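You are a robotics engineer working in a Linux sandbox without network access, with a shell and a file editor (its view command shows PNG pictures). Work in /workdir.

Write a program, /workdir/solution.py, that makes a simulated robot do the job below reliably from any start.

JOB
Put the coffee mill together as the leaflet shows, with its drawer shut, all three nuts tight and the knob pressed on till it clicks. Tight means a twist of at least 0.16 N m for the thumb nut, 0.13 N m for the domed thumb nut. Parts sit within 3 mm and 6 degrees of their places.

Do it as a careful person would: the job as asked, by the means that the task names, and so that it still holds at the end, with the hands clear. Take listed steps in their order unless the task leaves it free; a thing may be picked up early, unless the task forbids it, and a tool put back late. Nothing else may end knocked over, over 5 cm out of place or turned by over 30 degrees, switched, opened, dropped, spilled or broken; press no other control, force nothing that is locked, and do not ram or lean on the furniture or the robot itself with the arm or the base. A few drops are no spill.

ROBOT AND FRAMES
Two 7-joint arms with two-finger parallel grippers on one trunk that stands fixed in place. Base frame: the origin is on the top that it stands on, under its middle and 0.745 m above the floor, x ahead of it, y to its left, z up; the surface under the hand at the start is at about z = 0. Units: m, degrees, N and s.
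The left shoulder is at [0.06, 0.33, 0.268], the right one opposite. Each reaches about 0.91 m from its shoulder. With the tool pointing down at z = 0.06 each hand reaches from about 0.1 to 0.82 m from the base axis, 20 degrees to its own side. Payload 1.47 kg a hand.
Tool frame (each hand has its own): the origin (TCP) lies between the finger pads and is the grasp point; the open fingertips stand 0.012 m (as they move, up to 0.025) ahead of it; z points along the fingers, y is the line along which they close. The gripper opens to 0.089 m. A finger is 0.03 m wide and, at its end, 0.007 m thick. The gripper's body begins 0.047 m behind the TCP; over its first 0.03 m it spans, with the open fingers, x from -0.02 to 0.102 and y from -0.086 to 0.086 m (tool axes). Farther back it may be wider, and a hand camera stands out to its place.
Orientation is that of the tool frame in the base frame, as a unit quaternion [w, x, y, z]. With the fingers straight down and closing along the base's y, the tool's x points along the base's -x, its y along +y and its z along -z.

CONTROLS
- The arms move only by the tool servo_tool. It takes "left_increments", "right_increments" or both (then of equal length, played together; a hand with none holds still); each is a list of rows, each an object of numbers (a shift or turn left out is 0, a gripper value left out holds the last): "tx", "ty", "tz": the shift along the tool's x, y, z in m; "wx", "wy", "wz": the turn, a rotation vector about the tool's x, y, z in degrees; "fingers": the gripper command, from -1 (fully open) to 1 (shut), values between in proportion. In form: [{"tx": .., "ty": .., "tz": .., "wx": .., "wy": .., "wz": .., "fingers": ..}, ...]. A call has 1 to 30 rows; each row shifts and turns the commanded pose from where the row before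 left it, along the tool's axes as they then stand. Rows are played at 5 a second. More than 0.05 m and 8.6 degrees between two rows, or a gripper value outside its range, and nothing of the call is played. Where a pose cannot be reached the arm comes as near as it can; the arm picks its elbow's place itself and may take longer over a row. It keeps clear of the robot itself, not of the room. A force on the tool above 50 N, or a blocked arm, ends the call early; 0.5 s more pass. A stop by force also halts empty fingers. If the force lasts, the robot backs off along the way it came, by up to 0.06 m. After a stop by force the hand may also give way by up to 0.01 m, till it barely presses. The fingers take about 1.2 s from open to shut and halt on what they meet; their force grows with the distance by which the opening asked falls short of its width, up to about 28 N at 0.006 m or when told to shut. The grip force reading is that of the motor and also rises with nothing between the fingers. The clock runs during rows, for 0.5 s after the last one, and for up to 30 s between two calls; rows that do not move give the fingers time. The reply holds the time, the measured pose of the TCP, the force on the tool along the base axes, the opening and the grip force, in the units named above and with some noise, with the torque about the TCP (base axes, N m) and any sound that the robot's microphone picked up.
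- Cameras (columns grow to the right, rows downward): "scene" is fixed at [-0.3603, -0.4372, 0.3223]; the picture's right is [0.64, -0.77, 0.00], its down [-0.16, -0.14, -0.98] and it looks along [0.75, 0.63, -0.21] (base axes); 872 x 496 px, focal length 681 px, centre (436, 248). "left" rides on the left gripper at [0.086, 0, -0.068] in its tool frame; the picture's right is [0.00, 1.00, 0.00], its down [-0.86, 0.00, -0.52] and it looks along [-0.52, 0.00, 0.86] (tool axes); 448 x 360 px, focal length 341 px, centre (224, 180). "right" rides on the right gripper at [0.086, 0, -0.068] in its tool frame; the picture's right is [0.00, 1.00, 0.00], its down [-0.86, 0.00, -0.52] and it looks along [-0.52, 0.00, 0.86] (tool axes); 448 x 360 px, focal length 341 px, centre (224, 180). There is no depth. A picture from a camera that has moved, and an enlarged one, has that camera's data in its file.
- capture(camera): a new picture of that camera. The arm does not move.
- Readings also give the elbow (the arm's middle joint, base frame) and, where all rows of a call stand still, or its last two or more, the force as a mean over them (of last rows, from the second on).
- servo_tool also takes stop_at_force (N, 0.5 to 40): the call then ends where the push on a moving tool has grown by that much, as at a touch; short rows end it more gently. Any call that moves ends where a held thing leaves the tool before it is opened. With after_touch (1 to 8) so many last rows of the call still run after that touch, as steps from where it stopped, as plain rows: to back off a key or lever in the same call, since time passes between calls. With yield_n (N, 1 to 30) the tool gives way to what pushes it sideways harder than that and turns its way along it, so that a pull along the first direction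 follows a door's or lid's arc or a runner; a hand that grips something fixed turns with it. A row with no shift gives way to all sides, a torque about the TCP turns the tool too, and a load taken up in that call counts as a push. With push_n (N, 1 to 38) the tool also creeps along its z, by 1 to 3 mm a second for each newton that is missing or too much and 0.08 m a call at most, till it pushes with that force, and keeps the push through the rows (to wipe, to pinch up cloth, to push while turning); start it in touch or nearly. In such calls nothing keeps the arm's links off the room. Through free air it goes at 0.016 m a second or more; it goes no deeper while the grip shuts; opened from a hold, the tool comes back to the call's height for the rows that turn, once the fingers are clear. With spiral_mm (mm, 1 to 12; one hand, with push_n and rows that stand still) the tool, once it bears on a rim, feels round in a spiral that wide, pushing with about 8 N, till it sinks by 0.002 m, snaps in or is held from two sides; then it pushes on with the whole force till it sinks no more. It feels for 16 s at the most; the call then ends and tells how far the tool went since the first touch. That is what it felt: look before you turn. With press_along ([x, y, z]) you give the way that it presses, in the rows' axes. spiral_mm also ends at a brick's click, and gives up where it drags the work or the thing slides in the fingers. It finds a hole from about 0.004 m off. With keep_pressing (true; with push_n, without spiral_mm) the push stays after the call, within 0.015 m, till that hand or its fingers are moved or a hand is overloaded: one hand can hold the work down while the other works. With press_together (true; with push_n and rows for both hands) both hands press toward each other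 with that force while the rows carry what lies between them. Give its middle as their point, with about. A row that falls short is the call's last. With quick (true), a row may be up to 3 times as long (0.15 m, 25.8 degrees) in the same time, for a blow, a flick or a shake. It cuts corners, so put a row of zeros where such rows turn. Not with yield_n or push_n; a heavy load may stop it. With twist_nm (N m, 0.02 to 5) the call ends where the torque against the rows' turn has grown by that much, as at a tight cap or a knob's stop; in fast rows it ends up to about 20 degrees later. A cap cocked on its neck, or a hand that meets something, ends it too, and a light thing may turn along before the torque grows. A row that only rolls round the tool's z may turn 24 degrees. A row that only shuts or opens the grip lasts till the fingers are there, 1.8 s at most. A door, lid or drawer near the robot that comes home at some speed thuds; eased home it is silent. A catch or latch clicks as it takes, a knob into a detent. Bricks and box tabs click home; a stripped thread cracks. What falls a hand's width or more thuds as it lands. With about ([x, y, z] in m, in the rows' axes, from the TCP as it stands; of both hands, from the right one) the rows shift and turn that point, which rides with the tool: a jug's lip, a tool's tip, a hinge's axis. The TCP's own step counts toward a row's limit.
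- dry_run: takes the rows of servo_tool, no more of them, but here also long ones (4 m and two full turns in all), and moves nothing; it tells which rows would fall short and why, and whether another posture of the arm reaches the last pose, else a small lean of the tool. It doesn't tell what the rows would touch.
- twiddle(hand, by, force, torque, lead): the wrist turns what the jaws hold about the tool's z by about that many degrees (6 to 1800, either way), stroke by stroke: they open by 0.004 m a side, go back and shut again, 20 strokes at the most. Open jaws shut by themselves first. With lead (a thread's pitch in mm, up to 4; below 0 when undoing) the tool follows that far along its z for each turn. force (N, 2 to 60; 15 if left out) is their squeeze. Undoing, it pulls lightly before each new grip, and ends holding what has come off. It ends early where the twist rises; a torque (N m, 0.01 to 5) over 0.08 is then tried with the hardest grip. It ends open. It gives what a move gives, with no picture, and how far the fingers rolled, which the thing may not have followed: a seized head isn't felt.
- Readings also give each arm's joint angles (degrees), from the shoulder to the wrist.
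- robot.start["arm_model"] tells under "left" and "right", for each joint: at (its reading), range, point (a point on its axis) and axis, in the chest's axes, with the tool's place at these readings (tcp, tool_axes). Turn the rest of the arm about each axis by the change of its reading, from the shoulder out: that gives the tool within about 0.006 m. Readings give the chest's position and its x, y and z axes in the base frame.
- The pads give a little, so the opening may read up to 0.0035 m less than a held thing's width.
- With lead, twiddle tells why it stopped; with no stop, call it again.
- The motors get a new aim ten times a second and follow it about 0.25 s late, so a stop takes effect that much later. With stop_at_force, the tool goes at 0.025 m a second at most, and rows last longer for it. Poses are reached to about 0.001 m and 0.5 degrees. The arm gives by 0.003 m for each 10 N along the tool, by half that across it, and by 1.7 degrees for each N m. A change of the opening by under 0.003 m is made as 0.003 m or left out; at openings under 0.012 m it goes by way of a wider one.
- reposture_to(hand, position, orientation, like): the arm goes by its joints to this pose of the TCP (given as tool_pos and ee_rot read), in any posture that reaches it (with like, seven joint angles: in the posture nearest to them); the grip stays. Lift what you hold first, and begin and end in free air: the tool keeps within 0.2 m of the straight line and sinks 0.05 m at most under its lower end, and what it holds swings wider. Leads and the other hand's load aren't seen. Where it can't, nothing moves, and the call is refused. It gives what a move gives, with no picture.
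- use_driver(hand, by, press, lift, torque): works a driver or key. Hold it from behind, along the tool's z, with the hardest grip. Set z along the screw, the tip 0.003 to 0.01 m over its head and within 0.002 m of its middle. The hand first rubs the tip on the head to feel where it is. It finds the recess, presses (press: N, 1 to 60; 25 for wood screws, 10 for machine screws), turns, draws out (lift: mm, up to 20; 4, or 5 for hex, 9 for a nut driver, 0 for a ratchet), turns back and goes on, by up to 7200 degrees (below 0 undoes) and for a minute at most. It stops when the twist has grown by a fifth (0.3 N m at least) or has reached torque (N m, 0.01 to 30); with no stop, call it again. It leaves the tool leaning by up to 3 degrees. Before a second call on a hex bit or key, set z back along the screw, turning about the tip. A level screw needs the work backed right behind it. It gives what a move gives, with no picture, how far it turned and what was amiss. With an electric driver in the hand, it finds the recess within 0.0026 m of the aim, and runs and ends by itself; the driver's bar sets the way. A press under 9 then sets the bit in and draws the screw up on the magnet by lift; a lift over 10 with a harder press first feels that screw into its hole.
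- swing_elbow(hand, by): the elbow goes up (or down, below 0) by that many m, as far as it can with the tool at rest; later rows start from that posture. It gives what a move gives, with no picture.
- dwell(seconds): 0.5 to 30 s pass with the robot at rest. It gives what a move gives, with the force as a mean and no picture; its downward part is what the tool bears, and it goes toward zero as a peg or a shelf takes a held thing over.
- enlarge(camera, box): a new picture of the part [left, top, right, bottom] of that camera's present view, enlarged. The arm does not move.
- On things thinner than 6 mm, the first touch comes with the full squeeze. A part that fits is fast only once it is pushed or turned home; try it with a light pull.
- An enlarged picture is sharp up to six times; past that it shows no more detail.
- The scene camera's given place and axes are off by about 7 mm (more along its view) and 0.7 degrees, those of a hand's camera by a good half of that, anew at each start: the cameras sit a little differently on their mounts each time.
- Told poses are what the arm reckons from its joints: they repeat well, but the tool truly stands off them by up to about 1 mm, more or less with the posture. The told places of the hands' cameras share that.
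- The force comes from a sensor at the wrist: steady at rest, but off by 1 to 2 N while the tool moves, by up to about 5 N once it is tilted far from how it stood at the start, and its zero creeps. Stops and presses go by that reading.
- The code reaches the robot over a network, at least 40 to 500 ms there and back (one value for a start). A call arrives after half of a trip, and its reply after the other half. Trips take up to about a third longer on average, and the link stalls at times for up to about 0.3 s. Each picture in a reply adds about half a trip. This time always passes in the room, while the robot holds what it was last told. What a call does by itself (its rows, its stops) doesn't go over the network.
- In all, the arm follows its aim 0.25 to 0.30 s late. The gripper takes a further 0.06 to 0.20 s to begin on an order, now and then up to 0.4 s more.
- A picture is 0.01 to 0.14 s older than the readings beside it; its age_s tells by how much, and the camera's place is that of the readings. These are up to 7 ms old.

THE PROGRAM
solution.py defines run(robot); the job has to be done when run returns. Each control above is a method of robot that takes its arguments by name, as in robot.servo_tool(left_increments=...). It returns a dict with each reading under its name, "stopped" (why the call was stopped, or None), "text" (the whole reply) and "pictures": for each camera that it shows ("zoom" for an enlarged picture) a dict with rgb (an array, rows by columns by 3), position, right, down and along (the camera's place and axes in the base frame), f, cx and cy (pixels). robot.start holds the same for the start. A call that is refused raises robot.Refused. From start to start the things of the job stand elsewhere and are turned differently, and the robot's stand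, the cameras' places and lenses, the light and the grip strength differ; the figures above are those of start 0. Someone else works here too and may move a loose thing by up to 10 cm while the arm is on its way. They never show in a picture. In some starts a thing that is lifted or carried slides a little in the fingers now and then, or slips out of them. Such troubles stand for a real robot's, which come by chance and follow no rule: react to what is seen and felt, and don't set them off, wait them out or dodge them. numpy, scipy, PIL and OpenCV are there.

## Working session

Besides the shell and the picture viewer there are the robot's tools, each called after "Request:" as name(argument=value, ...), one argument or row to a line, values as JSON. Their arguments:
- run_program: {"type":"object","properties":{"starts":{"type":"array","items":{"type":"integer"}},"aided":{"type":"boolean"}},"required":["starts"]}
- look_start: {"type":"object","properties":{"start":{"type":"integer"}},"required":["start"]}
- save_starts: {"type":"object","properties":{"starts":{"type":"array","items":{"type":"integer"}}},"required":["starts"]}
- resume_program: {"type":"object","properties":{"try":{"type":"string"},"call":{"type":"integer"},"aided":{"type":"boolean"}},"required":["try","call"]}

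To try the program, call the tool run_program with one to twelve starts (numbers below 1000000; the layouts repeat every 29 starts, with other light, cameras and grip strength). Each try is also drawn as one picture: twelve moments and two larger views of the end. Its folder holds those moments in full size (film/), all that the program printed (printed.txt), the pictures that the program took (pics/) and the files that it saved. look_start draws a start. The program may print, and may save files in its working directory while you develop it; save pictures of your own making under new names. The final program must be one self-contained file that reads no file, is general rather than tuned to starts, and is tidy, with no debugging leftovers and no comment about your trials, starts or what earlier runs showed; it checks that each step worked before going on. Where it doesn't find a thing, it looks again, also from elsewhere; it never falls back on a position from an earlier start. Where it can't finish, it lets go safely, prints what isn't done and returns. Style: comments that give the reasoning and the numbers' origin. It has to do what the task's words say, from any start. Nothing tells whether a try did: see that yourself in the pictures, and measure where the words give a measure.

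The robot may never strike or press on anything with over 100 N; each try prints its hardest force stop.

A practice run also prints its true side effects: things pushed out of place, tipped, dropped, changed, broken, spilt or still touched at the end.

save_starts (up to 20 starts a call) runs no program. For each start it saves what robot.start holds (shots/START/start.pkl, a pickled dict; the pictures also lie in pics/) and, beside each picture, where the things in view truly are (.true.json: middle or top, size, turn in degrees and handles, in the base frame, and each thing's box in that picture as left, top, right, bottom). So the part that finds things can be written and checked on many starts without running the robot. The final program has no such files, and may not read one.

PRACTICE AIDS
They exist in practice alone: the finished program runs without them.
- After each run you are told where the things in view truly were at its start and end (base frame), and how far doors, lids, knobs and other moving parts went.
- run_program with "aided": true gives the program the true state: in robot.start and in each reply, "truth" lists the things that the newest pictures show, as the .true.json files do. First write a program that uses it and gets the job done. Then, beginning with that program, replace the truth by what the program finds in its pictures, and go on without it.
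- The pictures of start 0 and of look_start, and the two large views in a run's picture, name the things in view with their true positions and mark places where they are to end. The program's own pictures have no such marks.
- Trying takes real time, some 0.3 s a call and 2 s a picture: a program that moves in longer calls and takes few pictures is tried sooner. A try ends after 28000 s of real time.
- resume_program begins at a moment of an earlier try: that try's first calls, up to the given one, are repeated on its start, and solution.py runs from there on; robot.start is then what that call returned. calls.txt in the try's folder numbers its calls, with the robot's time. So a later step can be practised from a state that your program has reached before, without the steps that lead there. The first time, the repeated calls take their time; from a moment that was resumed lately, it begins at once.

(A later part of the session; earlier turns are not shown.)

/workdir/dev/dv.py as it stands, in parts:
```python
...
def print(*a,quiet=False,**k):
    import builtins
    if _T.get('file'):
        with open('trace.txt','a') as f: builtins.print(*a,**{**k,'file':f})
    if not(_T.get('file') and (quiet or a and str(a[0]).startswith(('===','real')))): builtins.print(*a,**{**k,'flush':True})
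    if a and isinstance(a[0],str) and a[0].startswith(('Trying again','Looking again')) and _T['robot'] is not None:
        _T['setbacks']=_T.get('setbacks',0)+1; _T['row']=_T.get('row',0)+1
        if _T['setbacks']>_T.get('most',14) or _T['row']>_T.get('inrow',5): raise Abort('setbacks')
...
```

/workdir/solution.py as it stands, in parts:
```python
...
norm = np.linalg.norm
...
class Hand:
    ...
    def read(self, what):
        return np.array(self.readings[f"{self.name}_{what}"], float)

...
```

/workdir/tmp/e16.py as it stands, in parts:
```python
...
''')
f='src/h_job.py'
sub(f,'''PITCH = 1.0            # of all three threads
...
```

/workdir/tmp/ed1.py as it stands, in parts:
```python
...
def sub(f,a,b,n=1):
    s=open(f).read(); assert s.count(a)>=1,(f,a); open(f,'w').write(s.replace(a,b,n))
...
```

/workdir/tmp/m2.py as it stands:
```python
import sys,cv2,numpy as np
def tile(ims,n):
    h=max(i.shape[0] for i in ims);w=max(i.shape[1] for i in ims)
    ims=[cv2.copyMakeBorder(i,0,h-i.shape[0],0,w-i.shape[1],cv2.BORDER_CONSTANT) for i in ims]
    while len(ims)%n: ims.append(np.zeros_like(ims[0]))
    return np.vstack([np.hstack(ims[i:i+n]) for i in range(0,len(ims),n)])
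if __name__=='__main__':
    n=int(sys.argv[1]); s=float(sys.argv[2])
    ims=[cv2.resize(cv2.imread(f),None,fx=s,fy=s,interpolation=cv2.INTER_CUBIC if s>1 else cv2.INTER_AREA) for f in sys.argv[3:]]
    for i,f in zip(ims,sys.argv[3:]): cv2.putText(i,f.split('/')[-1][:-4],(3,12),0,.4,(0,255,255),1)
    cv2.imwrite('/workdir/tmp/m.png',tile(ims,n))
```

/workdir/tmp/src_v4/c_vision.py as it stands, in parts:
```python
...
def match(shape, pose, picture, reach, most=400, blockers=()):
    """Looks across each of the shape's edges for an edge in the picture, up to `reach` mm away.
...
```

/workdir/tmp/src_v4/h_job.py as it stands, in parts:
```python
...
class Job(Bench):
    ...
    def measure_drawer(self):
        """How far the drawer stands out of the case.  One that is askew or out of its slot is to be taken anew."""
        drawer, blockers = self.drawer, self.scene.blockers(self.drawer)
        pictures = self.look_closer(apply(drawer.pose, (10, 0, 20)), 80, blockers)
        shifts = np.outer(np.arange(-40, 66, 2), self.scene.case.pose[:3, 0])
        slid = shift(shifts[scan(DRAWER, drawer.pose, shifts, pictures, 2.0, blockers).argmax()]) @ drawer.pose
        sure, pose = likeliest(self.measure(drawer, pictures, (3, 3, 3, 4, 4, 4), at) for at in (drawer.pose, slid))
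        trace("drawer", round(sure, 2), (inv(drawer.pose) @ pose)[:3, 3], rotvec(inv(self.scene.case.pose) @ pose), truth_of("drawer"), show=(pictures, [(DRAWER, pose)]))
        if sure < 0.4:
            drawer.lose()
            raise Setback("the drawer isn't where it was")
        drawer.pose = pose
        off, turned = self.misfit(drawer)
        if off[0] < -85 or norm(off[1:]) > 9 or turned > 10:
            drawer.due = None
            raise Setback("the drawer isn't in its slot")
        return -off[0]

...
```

```bash
cd /workdir; R=runs/044_start10174; grep -nE "^#?(2(1[6-9]|2[0-9]|3[0-7])|31[0-9]|32[0-5])\b" $R/log.txt | cut -c1-330; python3 tmp/m2.py 2 0.7 $R/v3.jpg $R/v6.jpg $R/v8.jpg $R/v10.jpg
```

```text
216:#216 dry_run {'left_increments': '1 rows'} stopped=None | every row is in reach
217:#217 servo_tool {'left_increments': '14 rows', 'stop_at_force': 8.0} stopped=None | t: 319.3 | left_tool_pos: [0.2121, 0.091, 0.0626] | left_ee_rot: [-0.001, 1.0, 0.0, 0.002] | left_wrist_force: [-0.3, 0.5, -0.5] | left_wrist_torque: [-0.06, -0.04, -0.01] | left_gripper_width: 0.056 | left_gripper_force: 26.9 | left_joint an
218:#218 dry_run {'left_increments': '1 rows'} stopped=None | every row is in reach
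219:#219 servo_tool {'left_increments': '3 rows'} stopped=None | t: 321.1 | left_tool_pos: [0.2129, 0.0905, 0.0615] | left_ee_rot: [-0.003, 1.0, 0.0, -0.003] | left_wrist_force: [0.1, 0.2, -0.6] | left_mean force: [-0.16, 0.42, -0.66] | left_wrist_torque: [-0.02, 0.02, -0.01] | left_gripper_width: 0.056 | left_gripper_force: 27.
220:#220 servo_tool {'left_increments': '5 rows', 'stop_at_force': 7.0} stopped=None | t: 322.8 | left_tool_pos: [0.2117, 0.0894, 0.0493] | left_ee_rot: [0.004, 1.0, 0.0, -0.001] | left_wrist_force: [-0.2, 0.5, -0.8] | left_mean force: [-0.07, 0.22, -0.76] | left_wrist_torque: [-0.06, -0.03, -0.01] | left_gripper_width: 0.056 | 
221:#221 servo_tool {'left_increments': '3 rows', 'stop_at_force': 7.0} stopped=None | t: 324.2 | left_tool_pos: [0.212, 0.0902, 0.0481] | left_ee_rot: [-0.003, 1.0, 0.0, -0.003] | left_wrist_force: [-0.2, 0.2, -0.7] | left_mean force: [-0.24, 0.3, -0.73] | left_wrist_torque: [-0.02, -0.03, 0.0] | left_gripper_width: 0.056 | lef
222:#222 servo_tool {'left_increments': '3 rows', 'stop_at_force': 7.0} stopped=None | t: 325.5 | left_tool_pos: [0.2117, 0.0904, 0.0489] | left_ee_rot: [0.0, 1.0, 0.0, 0.001] | left_wrist_force: [-0.2, 0.4, -0.9] | left_mean force: [-0.19, 0.34, -0.66] | left_wrist_torque: [-0.04, -0.03, -0.01] | left_gripper_width: 0.056 | lef
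223:#223 servo_tool {'left_increments': '3 rows', 'stop_at_force': 7.0} stopped=None | t: 326.9 | left_tool_pos: [0.2118, 0.0902, 0.0487] | left_ee_rot: [-0.003, 1.0, 0.0, -0.003] | left_wrist_force: [0.0, 0.5, -0.8] | left_mean force: [-0.09, 0.26, -0.82] | left_wrist_torque: [-0.06, 0.0, -0.01] | left_gripper_width: 0.056 | le
224:#224 servo_tool {'left_increments': '11 rows', 'stop_at_force': 2.5} stopped=stopped in row 8 (left hand): the force on the tool changed by as much as was asked; the commanded pose now lies on the row's line, as far along as the tool got | t: 329.2 | left_tool_pos: [0.212, 0.0898, 0.0428] | left_ee_rot: [-0.002, 1.0, 0.0, -0
225:#225 servo_tool {'left_increments': '3 rows', 'stop_at_force': 7.0} stopped=None | t: 330.6 | left_tool_pos: [0.2118, 0.0899, 0.0435] | left_ee_rot: [0.0, 1.0, 0.0, 0.002] | left_wrist_force: [-0.2, 0.6, -0.7] | left_mean force: [-0.03, 0.46, -0.81] | left_wrist_torque: [-0.07, -0.02, -0.01] | left_gripper_width: 0.056 | lef
226:#226 servo_tool {'left_increments': '3 rows', 'stop_at_force': 7.0} stopped=None | t: 332.0 | left_tool_pos: [0.2119, 0.0899, 0.0445] | left_ee_rot: [-0.002, 1.0, 0.0, -0.003] | left_wrist_force: [-0.1, 0.4, -0.8] | left_mean force: [-0.05, 0.44, -0.64] | left_wrist_torque: [-0.05, -0.02, -0.01] | left_gripper_width: 0.056 |
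227:#227 servo_tool {'left_increments': '3 rows', 'stop_at_force': 7.0} stopped=None | t: 333.5 | left_tool_pos: [0.2118, 0.0899, 0.0434] | left_ee_rot: [-0.002, 1.0, 0.0, -0.003] | left_wrist_force: [-0.1, 0.2, -0.7] | left_mean force: [-0.03, 0.32, -0.77] | left_wrist_torque: [-0.01, -0.02, -0.01] | left_gripper_width: 0.056 |
228:#228 servo_tool {'left_increments': '3 rows', 'stop_at_force': 7.0} stopped=None | t: 334.9 | left_tool_pos: [0.2118, 0.09, 0.0442] | left_ee_rot: [0.0, 1.0, 0.0, 0.002] | left_wrist_force: [0.0, 0.5, -0.4] | left_mean force: [-0.03, 0.43, -0.8] | left_wrist_torque: [-0.06, 0.0, -0.01] | left_gripper_width: 0.056 | left_grip
229:#229 servo_tool {'left_increments': '11 rows', 'stop_at_force': 4.0} stopped=stopped in row 11 (left hand): the force on the tool changed by as much as was asked; the commanded pose now lies on the row's line, as far along as the tool got | t: 338.2 | left_tool_pos: [0.25, 0.0904, 0.0441] | left_ee_rot: [-0.001, 1.0, 0.003, 
230:#230 servo_tool {'left_increments': '5 rows', 'stop_at_force': 2.5} stopped=stopped in row 2 (left hand): the force on the tool changed by as much as was asked; the commanded pose now lies on the row's line, as far along as the tool got | t: 339.2 | left_tool_pos: [0.2499, 0.0904, 0.0441] | left_ee_rot: [0.0, 1.0, 0.003, -0.
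231:#231 servo_tool {'left_increments': '1 rows'} stopped=None | t: 340.6 | left_tool_pos: [0.2498, 0.0904, 0.044] | left_ee_rot: [0.0, 1.0, 0.002, -0.003] | left_wrist_force: [0.1, 0.5, -0.3] | left_mean force: [-0.04, 0.36, -0.27] | left_wrist_torque: [-0.06, 0.0, -0.01] | left_gripper_width: 0.07 | left_gripper_force: 0.2 | l
232:#232 servo_tool {'left_increments': '6 rows'} stopped=None | t: 342.5 | left_tool_pos: [0.2497, 0.0909, 0.0896] | left_ee_rot: [0.0, 1.0, 0.002, -0.003] | left_wrist_force: [-0.2, 0.1, -0.5] | left_mean force: [0.05, 0.37, -0.27] | left_wrist_torque: [0.0, -0.03, -0.02] | left_gripper_width: 0.07 | left_gripper_force: 0.1 | 
233:#233 dry_run {'left_increments': '1 rows'} stopped=None | every row is in reach
234:#234 servo_tool {'left_increments': '6 rows'} stopped=None | t: 344.8 | left_tool_pos: [0.2728, 0.0906, 0.1796] | left_ee_rot: [-0.002, 1.0, 0.002, 0.0] | left_wrist_force: [-0.2, 0.2, -0.5] | left_mean force: [-0.19, 0.39, -0.21] | left_wrist_torque: [-0.01, -0.03, -0.01] | left_gripper_width: 0.07 | left_gripper_force: 0.1
235:#235 enlarge {'camera': 'left', 'box': [91, 72, 358, 286]} stopped=None | 1.68 times; it has an f, cx and cy of its own
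236:#236 reposture_to {'hand': 'left', 'position': [0.268050023930265, 0.023886522966070516, 0.1649946329325918], 'orientation': [-0.06011371956115378, 0.8605620800125291, -0.49485919495520564, -0.10456397244423224], 'like': [56.311105614522596, -3.64953797016662, -0.0007530503039337394, 130.06436666928042, -0.9008636387569817, 
237:#237 enlarge {'camera': 'left', 'box': [90, 72, 357, 286]} stopped=None | 1.68 times; it has an f, cx and cy of its own
310:#310 dry_run {'right_increments': '1 rows'} stopped=None | every row is in reach
311:#311 servo_tool {'right_increments': '3 rows'} stopped=None | t: 441.3 | left_tool_pos: [0.3195, 0.4503, 0.3302] | left_ee_rot: [0.0, -0.574, 0.819, 0.0] | left_wrist_force: [0.2, 0.0, 0.1] | left_mean force: [0.22, -0.03, 0.04] | left_wrist_torque: [0.01, 0.02, -0.01] | left_gripper_width: 0.07 | left_gripper_force: 0.1 | l
312:#312 servo_tool {'right_increments': '5 rows', 'stop_at_force': 7.0} stopped=None | t: 443.1 | left_tool_pos: [0.3195, 0.4503, 0.3301] | left_ee_rot: [-0.001, -0.573, 0.819, 0.001] | left_wrist_force: [0.2, 0.0, 0.1] | left_mean force: [0.22, 0.0, 0.1] | left_wrist_torque: [0.01, 0.02, -0.01] | left_gripper_width: 0.07 | lef
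313:#313 servo_tool {'right_increments': '3 rows', 'stop_at_force': 7.0} stopped=None | t: 444.5 | left_tool_pos: [0.3195, 0.4503, 0.3302] | left_ee_rot: [-0.001, -0.573, 0.819, 0.001] | left_wrist_force: [0.1, 0.1, 0.0] | left_mean force: [0.25, 0.03, 0.09] | left_wrist_torque: [-0.02, 0.01, -0.01] | left_gripper_width: 0.07 | 
314:#314 servo_tool {'right_increments': '3 rows', 'stop_at_force': 7.0} stopped=None | t: 445.8 | left_tool_pos: [0.3195, 0.4503, 0.3302] | left_ee_rot: [0.0, -0.573, 0.819, 0.0] | left_wrist_force: [0.0, 0.2, 0.2] | left_mean force: [0.22, -0.04, 0.05] | left_wrist_torque: [-0.02, 0.0, -0.01] | left_gripper_width: 0.07 | left_
315:#315 servo_tool {'right_increments': '3 rows', 'stop_at_force': 7.0} stopped=None | t: 447.2 | left_tool_pos: [0.3195, 0.4503, 0.3302] | left_ee_rot: [0.0, -0.574, 0.819, 0.0] | left_wrist_force: [0.2, 0.1, -0.1] | left_mean force: [0.2, -0.02, 0.04] | left_wrist_torque: [-0.01, 0.03, -0.01] | left_gripper_width: 0.07 | left
316:#316 servo_tool {'right_increments': '10 rows', 'stop_at_force': 2.5} stopped=stopped in row 10 (right hand): the force on the tool changed by as much as was asked; the commanded pose now lies on the row's line, as far along as the tool got | t: 449.8 | left_tool_pos: [0.3195, 0.4504, 0.3302] | left_ee_rot: [0.0, -0.574, 0.8
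317:#317 servo_tool {'right_increments': '3 rows', 'stop_at_force': 7.0} stopped=None | t: 451.2 | left_tool_pos: [0.3195, 0.4504, 0.3301] | left_ee_rot: [-0.001, -0.574, 0.819, 0.001] | left_wrist_force: [0.2, -0.2, -0.1] | left_mean force: [0.19, -0.04, 0.07] | left_wrist_torque: [0.03, 0.03, -0.01] | left_gripper_width: 0.07 
318:#318 servo_tool {'right_increments': '3 rows', 'stop_at_force': 7.0} stopped=None | t: 452.6 | left_tool_pos: [0.3195, 0.4504, 0.3302] | left_ee_rot: [0.0, -0.574, 0.819, 0.0] | left_wrist_force: [0.4, 0.1, 0.3] | left_mean force: [0.23, -0.02, 0.07] | left_wrist_torque: [0.0, 0.06, -0.01] | left_gripper_width: 0.07 | left_g
319:#319 servo_tool {'right_increments': '3 rows', 'stop_at_force': 7.0} stopped=None | t: 454.0 | left_tool_pos: [0.3195, 0.4504, 0.3301] | left_ee_rot: [-0.001, -0.574, 0.819, 0.001] | left_wrist_force: [0.1, 0.1, 0.0] | left_mean force: [0.25, -0.02, 0.06] | left_wrist_torque: [-0.01, 0.02, -0.01] | left_gripper_width: 0.07 |
320:#320 servo_tool {'right_increments': '3 rows', 'stop_at_force': 7.0} stopped=None | t: 455.3 | left_tool_pos: [0.3195, 0.4504, 0.3302] | left_ee_rot: [0.0, -0.574, 0.819, 0.0] | left_wrist_force: [0.5, 0.0, 0.2] | left_mean force: [0.27, 0.02, 0.04] | left_wrist_torque: [0.01, 0.08, -0.01] | left_gripper_width: 0.07 | left_g
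321:#321 servo_tool {'right_increments': '11 rows', 'stop_at_force': 4.0} stopped=None | t: 458.3 | left_tool_pos: [0.3195, 0.4504, 0.3302] | left_ee_rot: [0.0, -0.574, 0.819, 0.0] | left_wrist_force: [0.2, -0.1, -0.2] | left_wrist_torque: [0.03, 0.03, -0.01] | left_gripper_width: 0.07 | left_gripper_force: 0.0 | left_joint angl
322:#322 servo_tool {'right_increments': '5 rows', 'stop_at_force': 2.5} stopped=stopped in row 3 (right hand): the force on the tool changed by as much as was asked; the commanded pose now lies on the row's line, as far along as the tool got | t: 459.6 | left_tool_pos: [0.3195, 0.4503, 0.3302] | left_ee_rot: [0.0, -0.574, 0.819
323:#323 servo_tool {'right_increments': '1 rows'} stopped=None | t: 461.1 | left_tool_pos: [0.3195, 0.4504, 0.3302] | left_ee_rot: [0.0, -0.574, 0.819, 0.0] | left_wrist_force: [0.5, 0.1, 0.0] | left_mean force: [0.29, -0.01, 0.04] | left_wrist_torque: [0.0, 0.07, -0.01] | left_gripper_width: 0.07 | left_gripper_force: 0.1 | le
324:#324 servo_tool {'right_increments': '6 rows'} stopped=None | t: 463.1 | left_tool_pos: [0.3195, 0.4503, 0.3302] | left_ee_rot: [0.0, -0.573, 0.819, 0.0] | left_wrist_force: [0.2, -0.1, -0.1] | left_mean force: [0.25, 0.01, 0.01] | left_wrist_torque: [0.02, 0.03, -0.01] | left_gripper_width: 0.07 | left_gripper_force: 0.1 | 
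325:#325 dry_run {'right_increments': '1 rows'} stopped=None | every row is in reach
```

View /workdir/tmp/m.png

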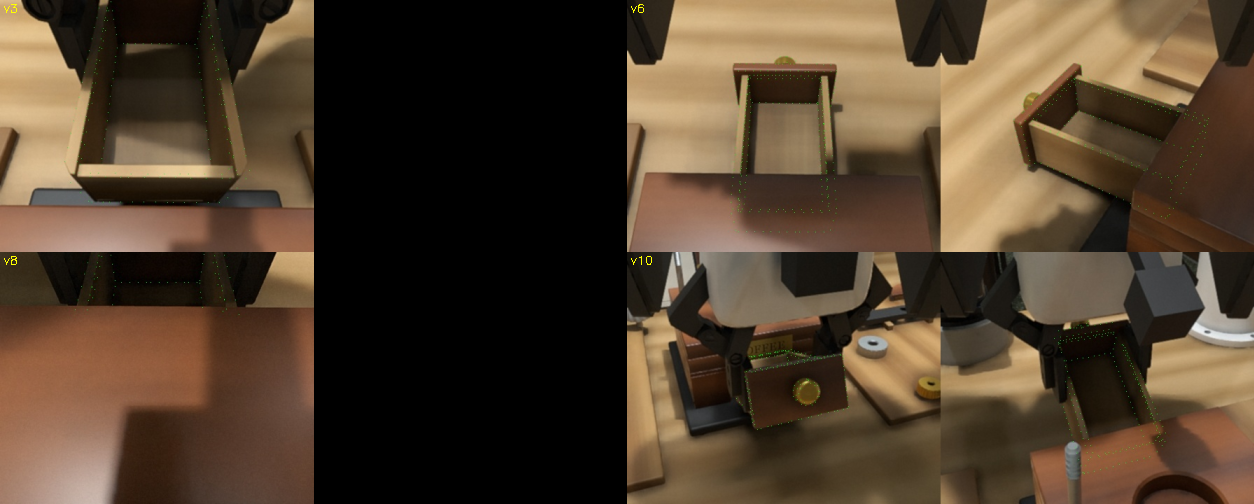

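```bash
cd /workdir; R=runs/044_start10174; python3 - <<'EOF'
import re
for l in open('/workdir/runs/044_start10174/log.txt'):
    m=re.match(r'#(\d+) ',l)
    if m and (228<=int(m[1])<=232 or 259<=int(m[1])<=265):
        side='left' if int(m[1])<240 else 'right'
        f=[x.strip() for x in l.split('|')]
        print(f[0][:150],'|',' | '.join(x for x in f[1:] if (x.startswith(side) and 'joint' not in x and 'elbow' not in x) or 'heard' in x or x.startswith('t:')).replace(side+'_',''))
EOF
echo; for r in runs/03[0-9]_start* runs/041_start*; do f=$r/trace.txt; [ -f $f ] || f=$r/printed.txt; grep -hE "^#[0-9]+ slid " $f | sed "s|^|$(basename $r) |"; done | cut -c1-100; ls $R/film
```

```text
#228 servo_tool {'left_increments': '3 rows', 'stop_at_force': 7.0} stopped=None | t: 334.9 | tool_pos: [0.2118, 0.09, 0.0442] | ee_rot: [0.0, 1.0, 0.0, 0.002] | wrist_force: [0.0, 0.5, -0.4] | mean force: [-0.03, 0.43, -0.8] | wrist_torque: [-0.06, 0.0, -0.01] | gripper_width: 0.056 | gripper_force: 27.4
#229 servo_tool {'left_increments': '11 rows', 'stop_at_force': 4.0} stopped=stopped in row 11 (left hand): the force on the tool changed by as much a | t: 338.2 | tool_pos: [0.25, 0.0904, 0.0441] | ee_rot: [-0.001, 1.0, 0.003, -0.006] | wrist_force: [0.5, 0.0, -0.6] | wrist_torque: [-0.08, 0.0, 0.0] | gripper_width: 0.056 | gripper_force: 27.0
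#230 servo_tool {'left_increments': '5 rows', 'stop_at_force': 2.5} stopped=stopped in row 2 (left hand): the force on the tool changed by as much as  | t: 339.2 | tool_pos: [0.2499, 0.0904, 0.0441] | ee_rot: [0.0, 1.0, 0.003, -0.004] | wrist_force: [-0.3, 1.8, 4.9] | wrist_torque: [0.52, 0.19, -0.05] | gripper_width: 0.056 | gripper_force: 27.9
#231 servo_tool {'left_increments': '1 rows'} stopped=None | t: 340.6 | tool_pos: [0.2498, 0.0904, 0.044] | ee_rot: [0.0, 1.0, 0.002, -0.003] | wrist_force: [0.1, 0.5, -0.3] | mean force: [-0.04, 0.36, -0.27] | wrist_torque: [-0.06, 0.0, -0.01] | gripper_width: 0.07 | gripper_force: 0.2
#232 servo_tool {'left_increments': '6 rows'} stopped=None | t: 342.5 | tool_pos: [0.2497, 0.0909, 0.0896] | ee_rot: [0.0, 1.0, 0.002, -0.003] | wrist_force: [-0.2, 0.1, -0.5] | mean force: [0.05, 0.37, -0.27] | wrist_torque: [0.0, -0.03, -0.02] | gripper_width: 0.07 | gripper_force: 0.1
#259 servo_tool {'right_increments': '1 rows'} stopped=None | t: 382.6 | tool_pos: [0.2274, 0.0906, 0.0416] | ee_rot: [-0.003, 1.0, 0.002, 0.03] | wrist_force: [-0.3, 0.2, 0.0] | mean force: [-0.03, -0.11, 0.31] | wrist_torque: [-0.01, -0.05, 0.01] | gripper_width: 0.056 | gripper_force: 26.8
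#260 servo_tool {'right_increments': '1 rows'} stopped=None | t: 383.5 | tool_pos: [0.2274, 0.0906, 0.0416] | ee_rot: [-0.003, 1.0, 0.002, 0.031] | wrist_force: [-0.5, -0.8, 1.6] | mean force: [-0.1, -0.09, 0.5] | wrist_torque: [-0.05, -0.05, -0.03] | gripper_width: 0.056 | gripper_force: 26.7
#261 enlarge {'camera': 'right', 'box': [0, 0, 448, 360]} stopped=None | 
#262 servo_tool {'right_increments': '5 rows'} stopped=None | t: 385.6 | tool_pos: [0.2238, 0.0889, 0.0568] | ee_rot: [0.0, 1.0, 0.004, 0.02] | wrist_force: [-4.8, 0.3, -7.8] | mean force: [-4.79, 0.47, -7.93] | wrist_torque: [0.03, 0.48, 0.0] | gripper_width: 0.056 | gripper_force: 26.9
#263 dry_run {'right_increments': '1 rows'} stopped=None | 
#264 servo_tool {'right_increments': '4 rows'} stopped=None | t: 387.5 | tool_pos: [0.2158, 0.0918, 0.0878] | ee_rot: [-0.004, 1.0, -0.002, 0.012] | wrist_force: [0.1, 0.3, -0.1] | mean force: [-0.16, -0.08, -0.03] | wrist_torque: [-0.05, 0.03, 0.01] | gripper_width: 0.056 | gripper_force: 27.1
#265 enlarge {'camera': 'right', 'box': [0, 0, 448, 360]} stopped=None | 

030_start29 #272 slid [-0.4 -0.3 -0.2] [-0.7  0.5  0.7] 
030_start31 #201 slid [ 0.6 -0.1  0.2] [-0.3  1.4 -0.3] 
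030_start31 #374 slid [-0.4 -0.1 -0.1] [ 0.5 -0.2 -0.4] 
030_start32 #200 slid [-0.  -0.1 -0.7] [-0.7 -0.6  0.2] 
030_start38 #216 slid [ 0.5 -0.6 -0.4] [-0.3 -0.3 -0.8] 
030_start38 #391 slid [ 0.5  1.  -0. ] [-0.3 -0.4 -0.6] 
031_start36 #212 slid [-7.8  0.1  0.2] [ 1.2 -0.3 -2.2] 
031_start45 #211 slid [-1.2  0.3  0. ] [ 0.1 -1.2 -0.3] 
031_start46 #223 slid [-0.5 -0.6 -0.2] [-1.5  2.6 -0.5] 
031_start49 #211 slid [ 0.6  0.4 -0.1] [ 0.2  0.  -1. ] 
032_start43 #228 slid [ 0.5  0.1 -0.5] [-0.2 -0.3 -0.3] 
032_start56 #218 slid [0.8 0.2 0.2] [-0.5 -0.6 -0.2] 
032_start60 #219 slid [ 0.   0.7 -1.1] [-0.1  0.6 -0.1] 
033_start55 #237 slid [0.  0.5 0.6] [-1.  -0.6  0.5] 
033_start58 #298 slid [ 0.5 -0.3 -0.7] [ 0.1 -0.2  0.3] 
033_start70 #280 slid [-0.1  0.   1. ] [ 0.2 -0.4 -1. ] 
033_start89 #212 slid [-0.3  0.1  0.4] [ 1.3 -0.6 -1.6] 
035_start44 #279 slid [ 0.4  0.4 -0.3] [ 0.1 -0.1  0.7] 
035_start64 #299 slid [-0.  32.  -0.5] [ 0.1 -0.5 -0.2] 
035_start64 #323 slid [-0.3 34.1  0.2] [ 0.2 -0.2  0. ] 
035_start64 #465 slid [-0.1 -0.2  0.2] [ 0.  -0.6 -0.3] 
035_start66 #242 slid [-0.3 -0.4 -0.7] [-0.4  0.   0.6] 
035_start99 #283 slid [ 0.6 -0.3 -0.1] [ 0.  -0.5 -0.7] 
037_start117 #284 slid [0.8 0.4 0.5] [-0.1 -0.1 -0.3] 
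037_start125 #243 slid [-0.7  0.3 -0.5] [ 0.3 -1.  -0.3] 
037_start134 #280 slid [0.1 0.2 0.5] [-0.5 -1.4 -1.9] 
037_start140 #231 slid [-1.  -0.   0.1] [-0.3  0.  -0.4] 
038_start127 #263 slid [-1.   0.3 -0.1] [ 0.5 -0.6 -0.4] 
038_start129 #245 slid [-25.    1.5  -0.9] [-1.7 -2.3 -0.7] 
038_start129 #272 slid [-0.9 -0.2 -0.9] [-0.1 -0.6 -0.2] 
038_start135 #237 slid [ 1.4 -0.3  0.2] [ 0.  -0.4  0. ] 
038_start154 #245 slid [-0.   0.2 -0.2] [ 0.3 -1.7 -0.9] 
039_start137 #271 slid [-0.2  0.3  0.4] [ 0.7  0.1 -0.6] 
039_start138 #249 slid [ 0.8  0.  -1. ] [-0.4  0.2  0. ] 
039_start139 #254 slid [ 0.2  0.1 -0.8] [-0.1  0.4 -0.5] 
039_start141 #240 slid [ 0.7 -0.6 -0.2] [-0.1  0.1 -0.3] 
041_start200 #267 slid [0.4 0.1 0.5] [-0.5  0.2 -0.5] 
041_start26 #267 slid [-0.2 -0.1 -0.3] [0.1 0.1 0.1] 
041_start27 #233 slid [ 0.2  0.2 -1.2] [ 0.  -0.1 -0.3] 
041_start6 #336 slid [0.3 0.8 0.8] [ 0.   0.4 -1.7] 
00_0s.png
01_26s.png
02_49s.png
03_82s.png
04_119s.png
05_153s.png
06_191s.png
07_239s.png
08_304s.png
09_398s.png
10_498s.png
11_604s.png
```

```bash
cd /workdir; python3 - <<'EOF'
import sys; sys.path.insert(0,'tmp')
from ed1 import sub
sub('src/h_job.py','''        if off[0] < -85 or norm(off[1:]) > 9 or turned > 10:
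''','''        # It is 93 mm long.  While its end is in the slot it can be pushed in, but would catch if it were lifted.
        if off[0] < -91 or norm(off[1:]) > 9 or turned > 10:
''')
EOF
python3 dev/lint.py x; python3 dev/build.py; cp solution.py tmp/solution_v4.py; rm -rf tmp/src_v4; cp -r src tmp/src_v4; diff tmp/solution_v3.py solution.py; python3 -c "import solution; print(solution.run)"; rm -rf __pycache__
```

```text
2780 lines
2780 lines
1919c1919,1923
<         self.travel(hand, part.pose @ plan.grip @ shift(z=-STAND_OFF))
---
>         before = part.pose @ plan.grip @ shift(z=-STAND_OFF)
>         # Fingers that a slip has left shut would come down on a tall part, so those are opened first.
>         if gap(apply(before, hand.points()), self.round_about(hand)) < 5:
>             hand.open_to(plan.width + plan.spread)
>         self.travel(hand, before)
2493c2497,2498
<         if off[0] < -85 or norm(off[1:]) > 9 or turned > 10:
---
>         # It is 93 mm long.  While its end is in the slot it can be pushed in, but would catch if it were lifted.
>         if off[0] < -91 or norm(off[1:]) > 9 or turned > 10:
<function run at 0x7f2c983bc180>
```

Request:
run_program(
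  starts=[13069,14515,15971,17411],
)

```text
start 13069: the program ran to its end; ended at 2439 s after 1636 calls; force stops 0; side effects: none; picture: runs/045_start13069/film.png
truly, at the start (base frame, m): mill case middle [0.332, 0.085, 0.071], turned -92.0 degrees; grounds drawer middle [0.296, 0.39, 0.03], turned 0.0 degrees; burr spindle middle [0.534, 0.22, 0.041], turned -55.0 degrees; burr ring middle [0.326, 0.281, 0.024], turned 105.0 degrees; copper hopper middle [0.45, 0.345, 0.031], turned 74.0 degrees; bridge bar middle [0.38, -0.13, 0.022], turned -90.0 degrees; half lid middle [0.451, -0.068, 0.024], turned -90.0 degrees; half lid middle [0.524, -0.101, 0.014], turned 122.0 degrees; notched wheel middle [0.308, -0.045, 0.016], turned -90.0 degrees; mill crank middle [0.429, -0.194, 0.022], turned 82.0 degrees; thumb nut middle [0.245, -0.04, 0.017], turned -90.0 degrees; thumb nut middle [0.222, -0.09, 0.017], turned -16.0 degrees; crank knob middle [0.23, -0.313, 0.014], turned -173.0 degrees; domed thumb nut middle [0.308, -0.17, 0.02], turned -134.0 degrees; crank board middle [0.35, -0.13, 0.009], turned -90.0 degrees; hopper board middle [0.35, 0.31, 0.013], turned -90.0 degrees
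truly, at the end (base frame, m): mill case middle [0.332, 0.085, 0.071], turned -92.0 degrees; grounds drawer middle [0.31, 0.084, 0.032], turned -92.0 degrees; burr spindle middle [0.34, 0.084, 0.109], turned 77.0 degrees; burr ring middle [0.34, 0.084, 0.08], turned 129.0 degrees; copper hopper middle [0.34, 0.084, 0.101], turned -163.0 degrees; bridge bar middle [0.34, 0.085, 0.126], turned -92.0 degrees; half lid middle [0.369, 0.083, 0.129], turned -92.0 degrees; half lid middle [0.31, 0.085, 0.129], turned 89.0 degrees; notched wheel middle [0.34, 0.084, 0.136], turned -21.0 degrees; mill crank middle [0.338, 0.045, 0.154], turned -92.0 degrees; thumb nut middle [0.338, 0.03, 0.137], turned -31.0 degrees; thumb nut middle [0.342, 0.14, 0.137], turned 133.0 degrees; crank knob middle [0.336, 0.004, 0.172], turned -49.0 degrees; domed thumb nut middle [0.34, 0.084, 0.165], turned 161.0 degrees; yellow t-shirt middle [0.443, -0.378, 0.032], its own corners (two of the hem, then the upper outer ends) [[0.364, -0.383, 0.001], [0.436, -0.375, 0.001], [0.492, -0.477, 0.001], [0.388, -0.302, 0.001]], the middle of its top edge [0.527, -0.401, 0.005], 20% lying open; red-checked towel middle [0.47, 0.536, 0.026], its own corners [[0.455, 0.516, 0.001], [0.572, 0.499, 0.007], [0.446, 0.493, 0.049], [0.338, 0.504, 0.009]], 16% lying open
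Trying again, as the drawer slipped out of the fingers.
Trying again, as the burr ring slipped out of the fingers.
Trying again, as the burr ring slipped out of the fingers.
Trying again, as the burr ring slipped out of the fingers.
Trying again, as the half lid has slid too far in the fingers.
Trying again, as the half lid has slid in the fingers.
The mill is put together.

start 14515: the program ran to its end; ended at 2235 s after 1403 calls; force stops 0; side effects: none; picture: runs/045_start14515/film.png
truly, at the start (base frame, m): mill case middle [0.34, 0.09, 0.071], turned -90.0 degrees; grounds drawer middle [0.232, 0.373, 0.03], turned -150.0 degrees; burr spindle middle [0.476, 0.185, 0.056], turned 126.0 degrees; burr ring middle [0.262, 0.2, 0.024], turned 178.0 degrees; copper hopper middle [0.429, 0.336, 0.031], turned 71.0 degrees; bridge bar middle [0.38, -0.13, 0.022], turned -90.0 degrees; half lid middle [0.481, -0.087, 0.024], turned -172.0 degrees; half lid middle [0.44, -0.205, 0.024], turned -64.0 degrees; notched wheel middle [0.399, -0.017, 0.016], turned -173.0 degrees; mill crank middle [0.291, -0.125, 0.022], turned 87.0 degrees; thumb nut middle [0.453, -0.035, 0.017], turned 25.0 degrees; thumb nut middle [0.343, -0.098, 0.017], turned 81.0 degrees; crank knob middle [0.153, -0.198, 0.014], turned -164.0 degrees; domed thumb nut middle [0.192, -0.134, 0.011], turned 143.0 degrees; mill leaflet middle [0.617, 0.219, 0.133], turned -90.0 degrees; yellow t-shirt middle [0.443, -0.378, 0.032], its own corners (two of the hem, then the upper outer ends) [[0.364, -0.383, 0.001], [0.436, -0.375, 0.001], [0.492, -0.477, 0.001], [0.388, -0.302, 0.001]], the middle of its top edge [0.527, -0.401, 0.005], 20% lying open
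truly, at the end (base frame, m): mill case middle [0.34, 0.09, 0.071], turned -90.0 degrees; grounds drawer middle [0.318, 0.091, 0.032], turned -90.0 degrees; burr spindle middle [0.348, 0.09, 0.109], turned 79.0 degrees; burr ring middle [0.348, 0.09, 0.08], turned 130.0 degrees; copper hopper middle [0.348, 0.09, 0.101], turned -29.0 degrees; bridge bar middle [0.347, 0.09, 0.126], turned -90.0 degrees; half lid middle [0.377, 0.09, 0.129], turned -90.0 degrees; half lid middle [0.318, 0.09, 0.129], turned 91.0 degrees; notched wheel middle [0.348, 0.089, 0.136], turned -102.0 degrees; mill crank middle [0.348, 0.05, 0.154], turned -90.0 degrees; thumb nut middle [0.348, 0.035, 0.137], turned 110.0 degrees; thumb nut middle [0.348, 0.145, 0.137], turned -30.0 degrees; crank knob middle [0.347, 0.009, 0.172], turned -45.0 degrees; domed thumb nut middle [0.348, 0.089, 0.165], turned 94.0 degrees; yellow t-shirt middle [0.443, -0.378, 0.032], its own corners (two of the hem, then the upper outer ends) [[0.364, -0.383, 0.001], [0.436, -0.375, 0.001], [0.492, -0.477, 0.001], [0.388, -0.302, 0.001]], the middle of its top edge [0.527, -0.401, 0.005], 20% lying open; red-checked towel middle [0.47, 0.536, 0.026], its own corners [[0.455, 0.516, 0.001], [0.572, 0.499, 0.007], [0.446, 0.493, 0.049], [0.338, 0.504, 0.009]], 16% lying open
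The mill is put together.

start 15971: the program ran to its end; ended at 2794 s after 1448 calls; force stops 0; side effects: none; picture: runs/045_start15971/film.png
truly, at the start (base frame, m): mill case middle [0.29, 0.09, 0.071], turned -90.0 degrees; grounds drawer middle [0.223, 0.353, 0.03], turned -7.0 degrees; burr spindle middle [0.42, 0.182, 0.056], turned -12.0 degrees; burr ring middle [0.31, 0.226, 0.024], turned 33.0 degrees; copper hopper middle [0.413, 0.345, 0.031], turned 105.0 degrees; bridge bar middle [0.33, -0.13, 0.022], turned -90.0 degrees; half lid middle [0.411, -0.007, 0.023], turned -101.0 degrees; half lid middle [0.429, -0.206, 0.024], turned -110.0 degrees; notched wheel middle [0.321, -0.025, 0.016], turned 25.0 degrees; mill crank middle [0.243, -0.107, 0.022], turned -15.0 degrees; thumb nut middle [0.257, -0.042, 0.017], turned -46.0 degrees; thumb nut middle [0.153, -0.153, 0.009], turned -43.0 degrees; crank knob middle [0.143, -0.205, 0.014], turned -88.0 degrees; domed thumb nut middle [0.448, -0.104, 0.01], turned -152.0 degrees; mill leaflet middle [0.58, 0.21, 0.133], turned -90.0 degrees; hopper board middle [0.3, 0.31, 0.013], turned -90.0 degrees
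truly, at the end (base frame, m): mill case middle [0.29, 0.09, 0.071], turned -90.0 degrees; grounds drawer middle [0.268, 0.089, 0.032], turned -90.0 degrees; burr spindle middle [0.298, 0.09, 0.109], turned 172.0 degrees; burr ring middle [0.297, 0.09, 0.08], turned -49.0 degrees; copper hopper middle [0.298, 0.091, 0.101], turned 60.0 degrees; bridge bar middle [0.298, 0.09, 0.126], turned -90.0 degrees; half lid middle [0.327, 0.09, 0.129], turned -90.0 degrees; half lid middle [0.269, 0.091, 0.129], turned 90.0 degrees; notched wheel middle [0.298, 0.089, 0.136], turned 147.0 degrees; mill crank middle [0.3, 0.05, 0.154], turned -88.0 degrees; thumb nut middle [0.298, 0.035, 0.137], turned -42.0 degrees; thumb nut middle [0.298, 0.145, 0.137], turned -151.0 degrees; crank knob middle [0.301, 0.009, 0.172], turned 53.0 degrees; domed thumb nut middle [0.298, 0.089, 0.165], turned 45.0 degrees; yellow t-shirt middle [0.393, -0.378, 0.032], its own corners (two of the hem, then the upper outer ends) [[0.314, -0.383, 0.001], [0.386, -0.375, 0.001], [0.442, -0.477, 0.001], [0.338, -0.302, 0.001]], the middle of its top edge [0.477, -0.401, 0.005], 20% lying open; red-checked towel middle [0.42, 0.536, 0.026], its own corners [[0.405, 0.516, 0.001], [0.522, 0.499, 0.007], [0.396, 0.493, 0.049], [0.288, 0.504, 0.009]], 16% lying open
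Trying again, as the drawer slipped out of the fingers.
Trying again, as the knob doesn't sit right.
The mill is put together.

start 17411: the program ran to its end; ended at 2039 s after 1346 calls; force stops 0; side effects: none; picture: runs/045_start17411/film.png
truly, at the start (base frame, m): mill case middle [0.34, 0.14, 0.071], turned -90.0 degrees; grounds drawer middle [0.231, 0.441, 0.03], turned -38.0 degrees; burr spindle middle [0.41, 0.249, 0.066], turned -5.0 degrees; burr ring middle [0.294, 0.27, 0.024], turned -14.0 degrees; copper hopper middle [0.412, 0.368, 0.031], turned -97.0 degrees; bridge bar middle [0.38, -0.08, 0.022], turned -90.0 degrees; half lid middle [0.476, 0.035, 0.024], turned 89.0 degrees; half lid middle [0.452, -0.095, 0.024], turned 65.0 degrees; notched wheel middle [0.235, -0.037, 0.016], turned 82.0 degrees; mill crank middle [0.308, -0.126, 0.022], turned 112.0 degrees; thumb nut middle [0.259, 0.037, 0.017], turned 143.0 degrees; thumb nut middle [0.536, -0.12, 0.007], turned -178.0 degrees; crank knob middle [0.219, -0.232, 0.014], turned 79.0 degrees; domed thumb nut middle [0.37, -0.213, 0.014], turned 3.0 degrees; crank board middle [0.35, -0.08, 0.009], turned -90.0 degrees; yellow t-shirt middle [0.443, -0.328, 0.032], its own corners (two of the hem, then the upper outer ends) [[0.364, -0.333, 0.001], [0.436, -0.325, 0.001], [0.492, -0.427, 0.001], [0.388, -0.252, 0.001]], the middle of its top edge [0.527, -0.351, 0.005], 20% lying open
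truly, at the end (base frame, m): mill case middle [0.34, 0.14, 0.071], turned -90.0 degrees; grounds drawer middle [0.318, 0.139, 0.032], turned -90.0 degrees; burr spindle middle [0.348, 0.14, 0.109], turned 79.0 degrees; burr ring middle [0.348, 0.14, 0.08], turned 47.0 degrees; copper hopper middle [0.348, 0.139, 0.101], turned -48.0 degrees; bridge bar middle [0.348, 0.14, 0.126], turned -90.0 degrees; half lid middle [0.378, 0.14, 0.129], turned -91.0 degrees; half lid middle [0.318, 0.139, 0.129], turned 90.0 degrees; notched wheel middle [0.348, 0.14, 0.136], turned 77.0 degrees; mill crank middle [0.348, 0.101, 0.154], turned -91.0 degrees; thumb nut middle [0.348, 0.085, 0.137], turned -127.0 degrees; thumb nut middle [0.348, 0.195, 0.137], turned 116.0 degrees; crank knob middle [0.347, 0.059, 0.172], turned -21.0 degrees; domed thumb nut middle [0.348, 0.139, 0.165], turned -4.0 degrees; hopper board middle [0.35, 0.36, 0.013], turned -90.0 degrees; yellow t-shirt middle [0.443, -0.328, 0.032], its own corners (two of the hem, then the upper outer ends) [[0.364, -0.333, 0.001], [0.436, -0.325, 0.001], [0.492, -0.427, 0.001], [0.388, -0.252, 0.001]], the middle of its top edge [0.527, -0.351, 0.005], 20% lying open
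Trying again, as the burr ring isn't where it was.
The mill is put together.
```

```bash
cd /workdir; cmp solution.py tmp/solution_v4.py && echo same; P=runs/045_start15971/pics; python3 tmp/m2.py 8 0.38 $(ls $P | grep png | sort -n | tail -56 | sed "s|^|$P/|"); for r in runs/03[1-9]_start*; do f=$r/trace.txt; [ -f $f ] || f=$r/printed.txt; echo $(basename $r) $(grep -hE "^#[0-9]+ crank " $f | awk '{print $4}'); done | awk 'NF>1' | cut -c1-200
```

```text
same
031_start36 -89.51 -90.08 -91.05 -91.13
031_start45 -90.02 -91.15 -90.33 -90.58
031_start46 -90.46 -90.57 -90.99 -91.06
031_start49 -89.52 -90.3 -88.47 -87.74
032_start43 -90.73 -91.41 -90.84 -91.39
032_start56 -90.9 -90.44 -90.69 -91.14
033_start55 -89.49 -90.3 -91.42 -91.65
033_start58 -90.6 -91.87 -90.28 -90.54
033_start89 -89.4 -90.38 -90.73 -90.94
035_start44 -89.77 -90.35 -90.3 -90.43
035_start64 -90.15 -89.75 -90.94 -91.63
035_start66 -89.39 -91.07 -90.21 -90.25
035_start99 -89.38 -91.08 -91.02 -90.12
037_start117 -90.43 -91.03 -90.35 -90.24
037_start134 -90.32 -90.24 -89.37 -89.18
037_start140 -89.36 -89.09 -88.21 -88.29
038_start127 -91.34 -93.39 -91.43 -90.88 -90.91
038_start129 -90.08 -91.06 -90.12 -90.18
038_start135 -90.21 -90.56 -89.7 -89.7
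038_start154 -90.08 -91.28 -90.62 -90.86
039_start137 -90.18 -91.21 -91.13 -91.09
039_start138 -89.79 -91.37 -89.19 -89.86
039_start139 -89.52 -89.43 -88.51 -88.33
039_start141 -90.49 -91.45 -91.35 -91.11
```

View /workdir/tmp/m.png

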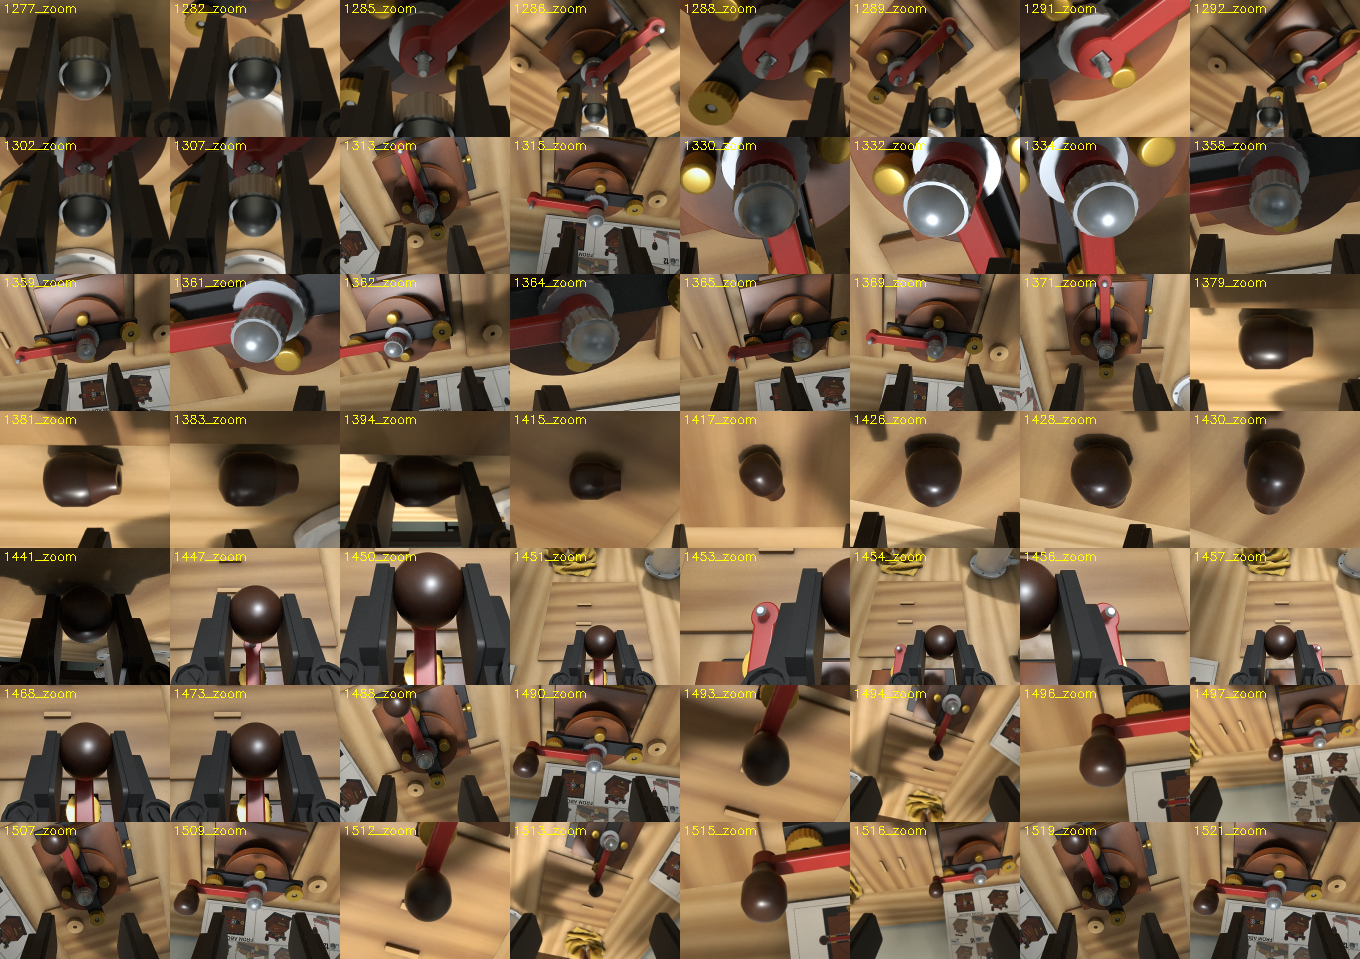

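```bash
cd /workdir; ls -l --time-style=full-iso runs/045_start*/film.png solution.py | awk '{print $6,$7,$9}'; echo "files changed between the run's end and this turn:"; find /workdir /tmp/bash_jobs.$UID -type f -newer runs/045_start15971/film.png ! -newermt '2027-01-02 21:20' 2>/dev/null | grep -v '^/workdir/runs/045' | head
```

```text
1970-01-01 00:00:00.000000000 runs/045_start13069/film.png
1970-01-01 00:00:00.000000000 runs/045_start14515/film.png
1970-01-01 00:00:00.000000000 runs/045_start15971/film.png
1970-01-01 00:00:00.000000000 runs/045_start17411/film.png
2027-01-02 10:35:09.136905289 solution.py
files changed between the run's end and this turn:
/workdir/src/a_geom.py
/workdir/src/g_work.py
/workdir/src/e_find.py
/workdir/src/c_vision.py
/workdir/src/b_parts.py
/workdir/src/d_hand.py
/workdir/src/f_grip.py
/workdir/src/h_job.py
/workdir/shots/3/start.pkl
/workdir/shots/23/start.pkl
```

```bash
cd /workdir && cmp solution.py tmp/solution_v4.py && echo same_as_v4 && wc solution.py && python3 -c "import ast;ast.parse(open('solution.py').read());print('parses')" && ls && ls runs 2>/dev/null | tail -5
```

```text
same_as_v4
  2779  18449 147520 solution.py
parses
dev
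pics
runs
shots
solution.py
src
start0
tmp
044_start10174
045_start13069
045_start14515
045_start15971
045_start17411
```

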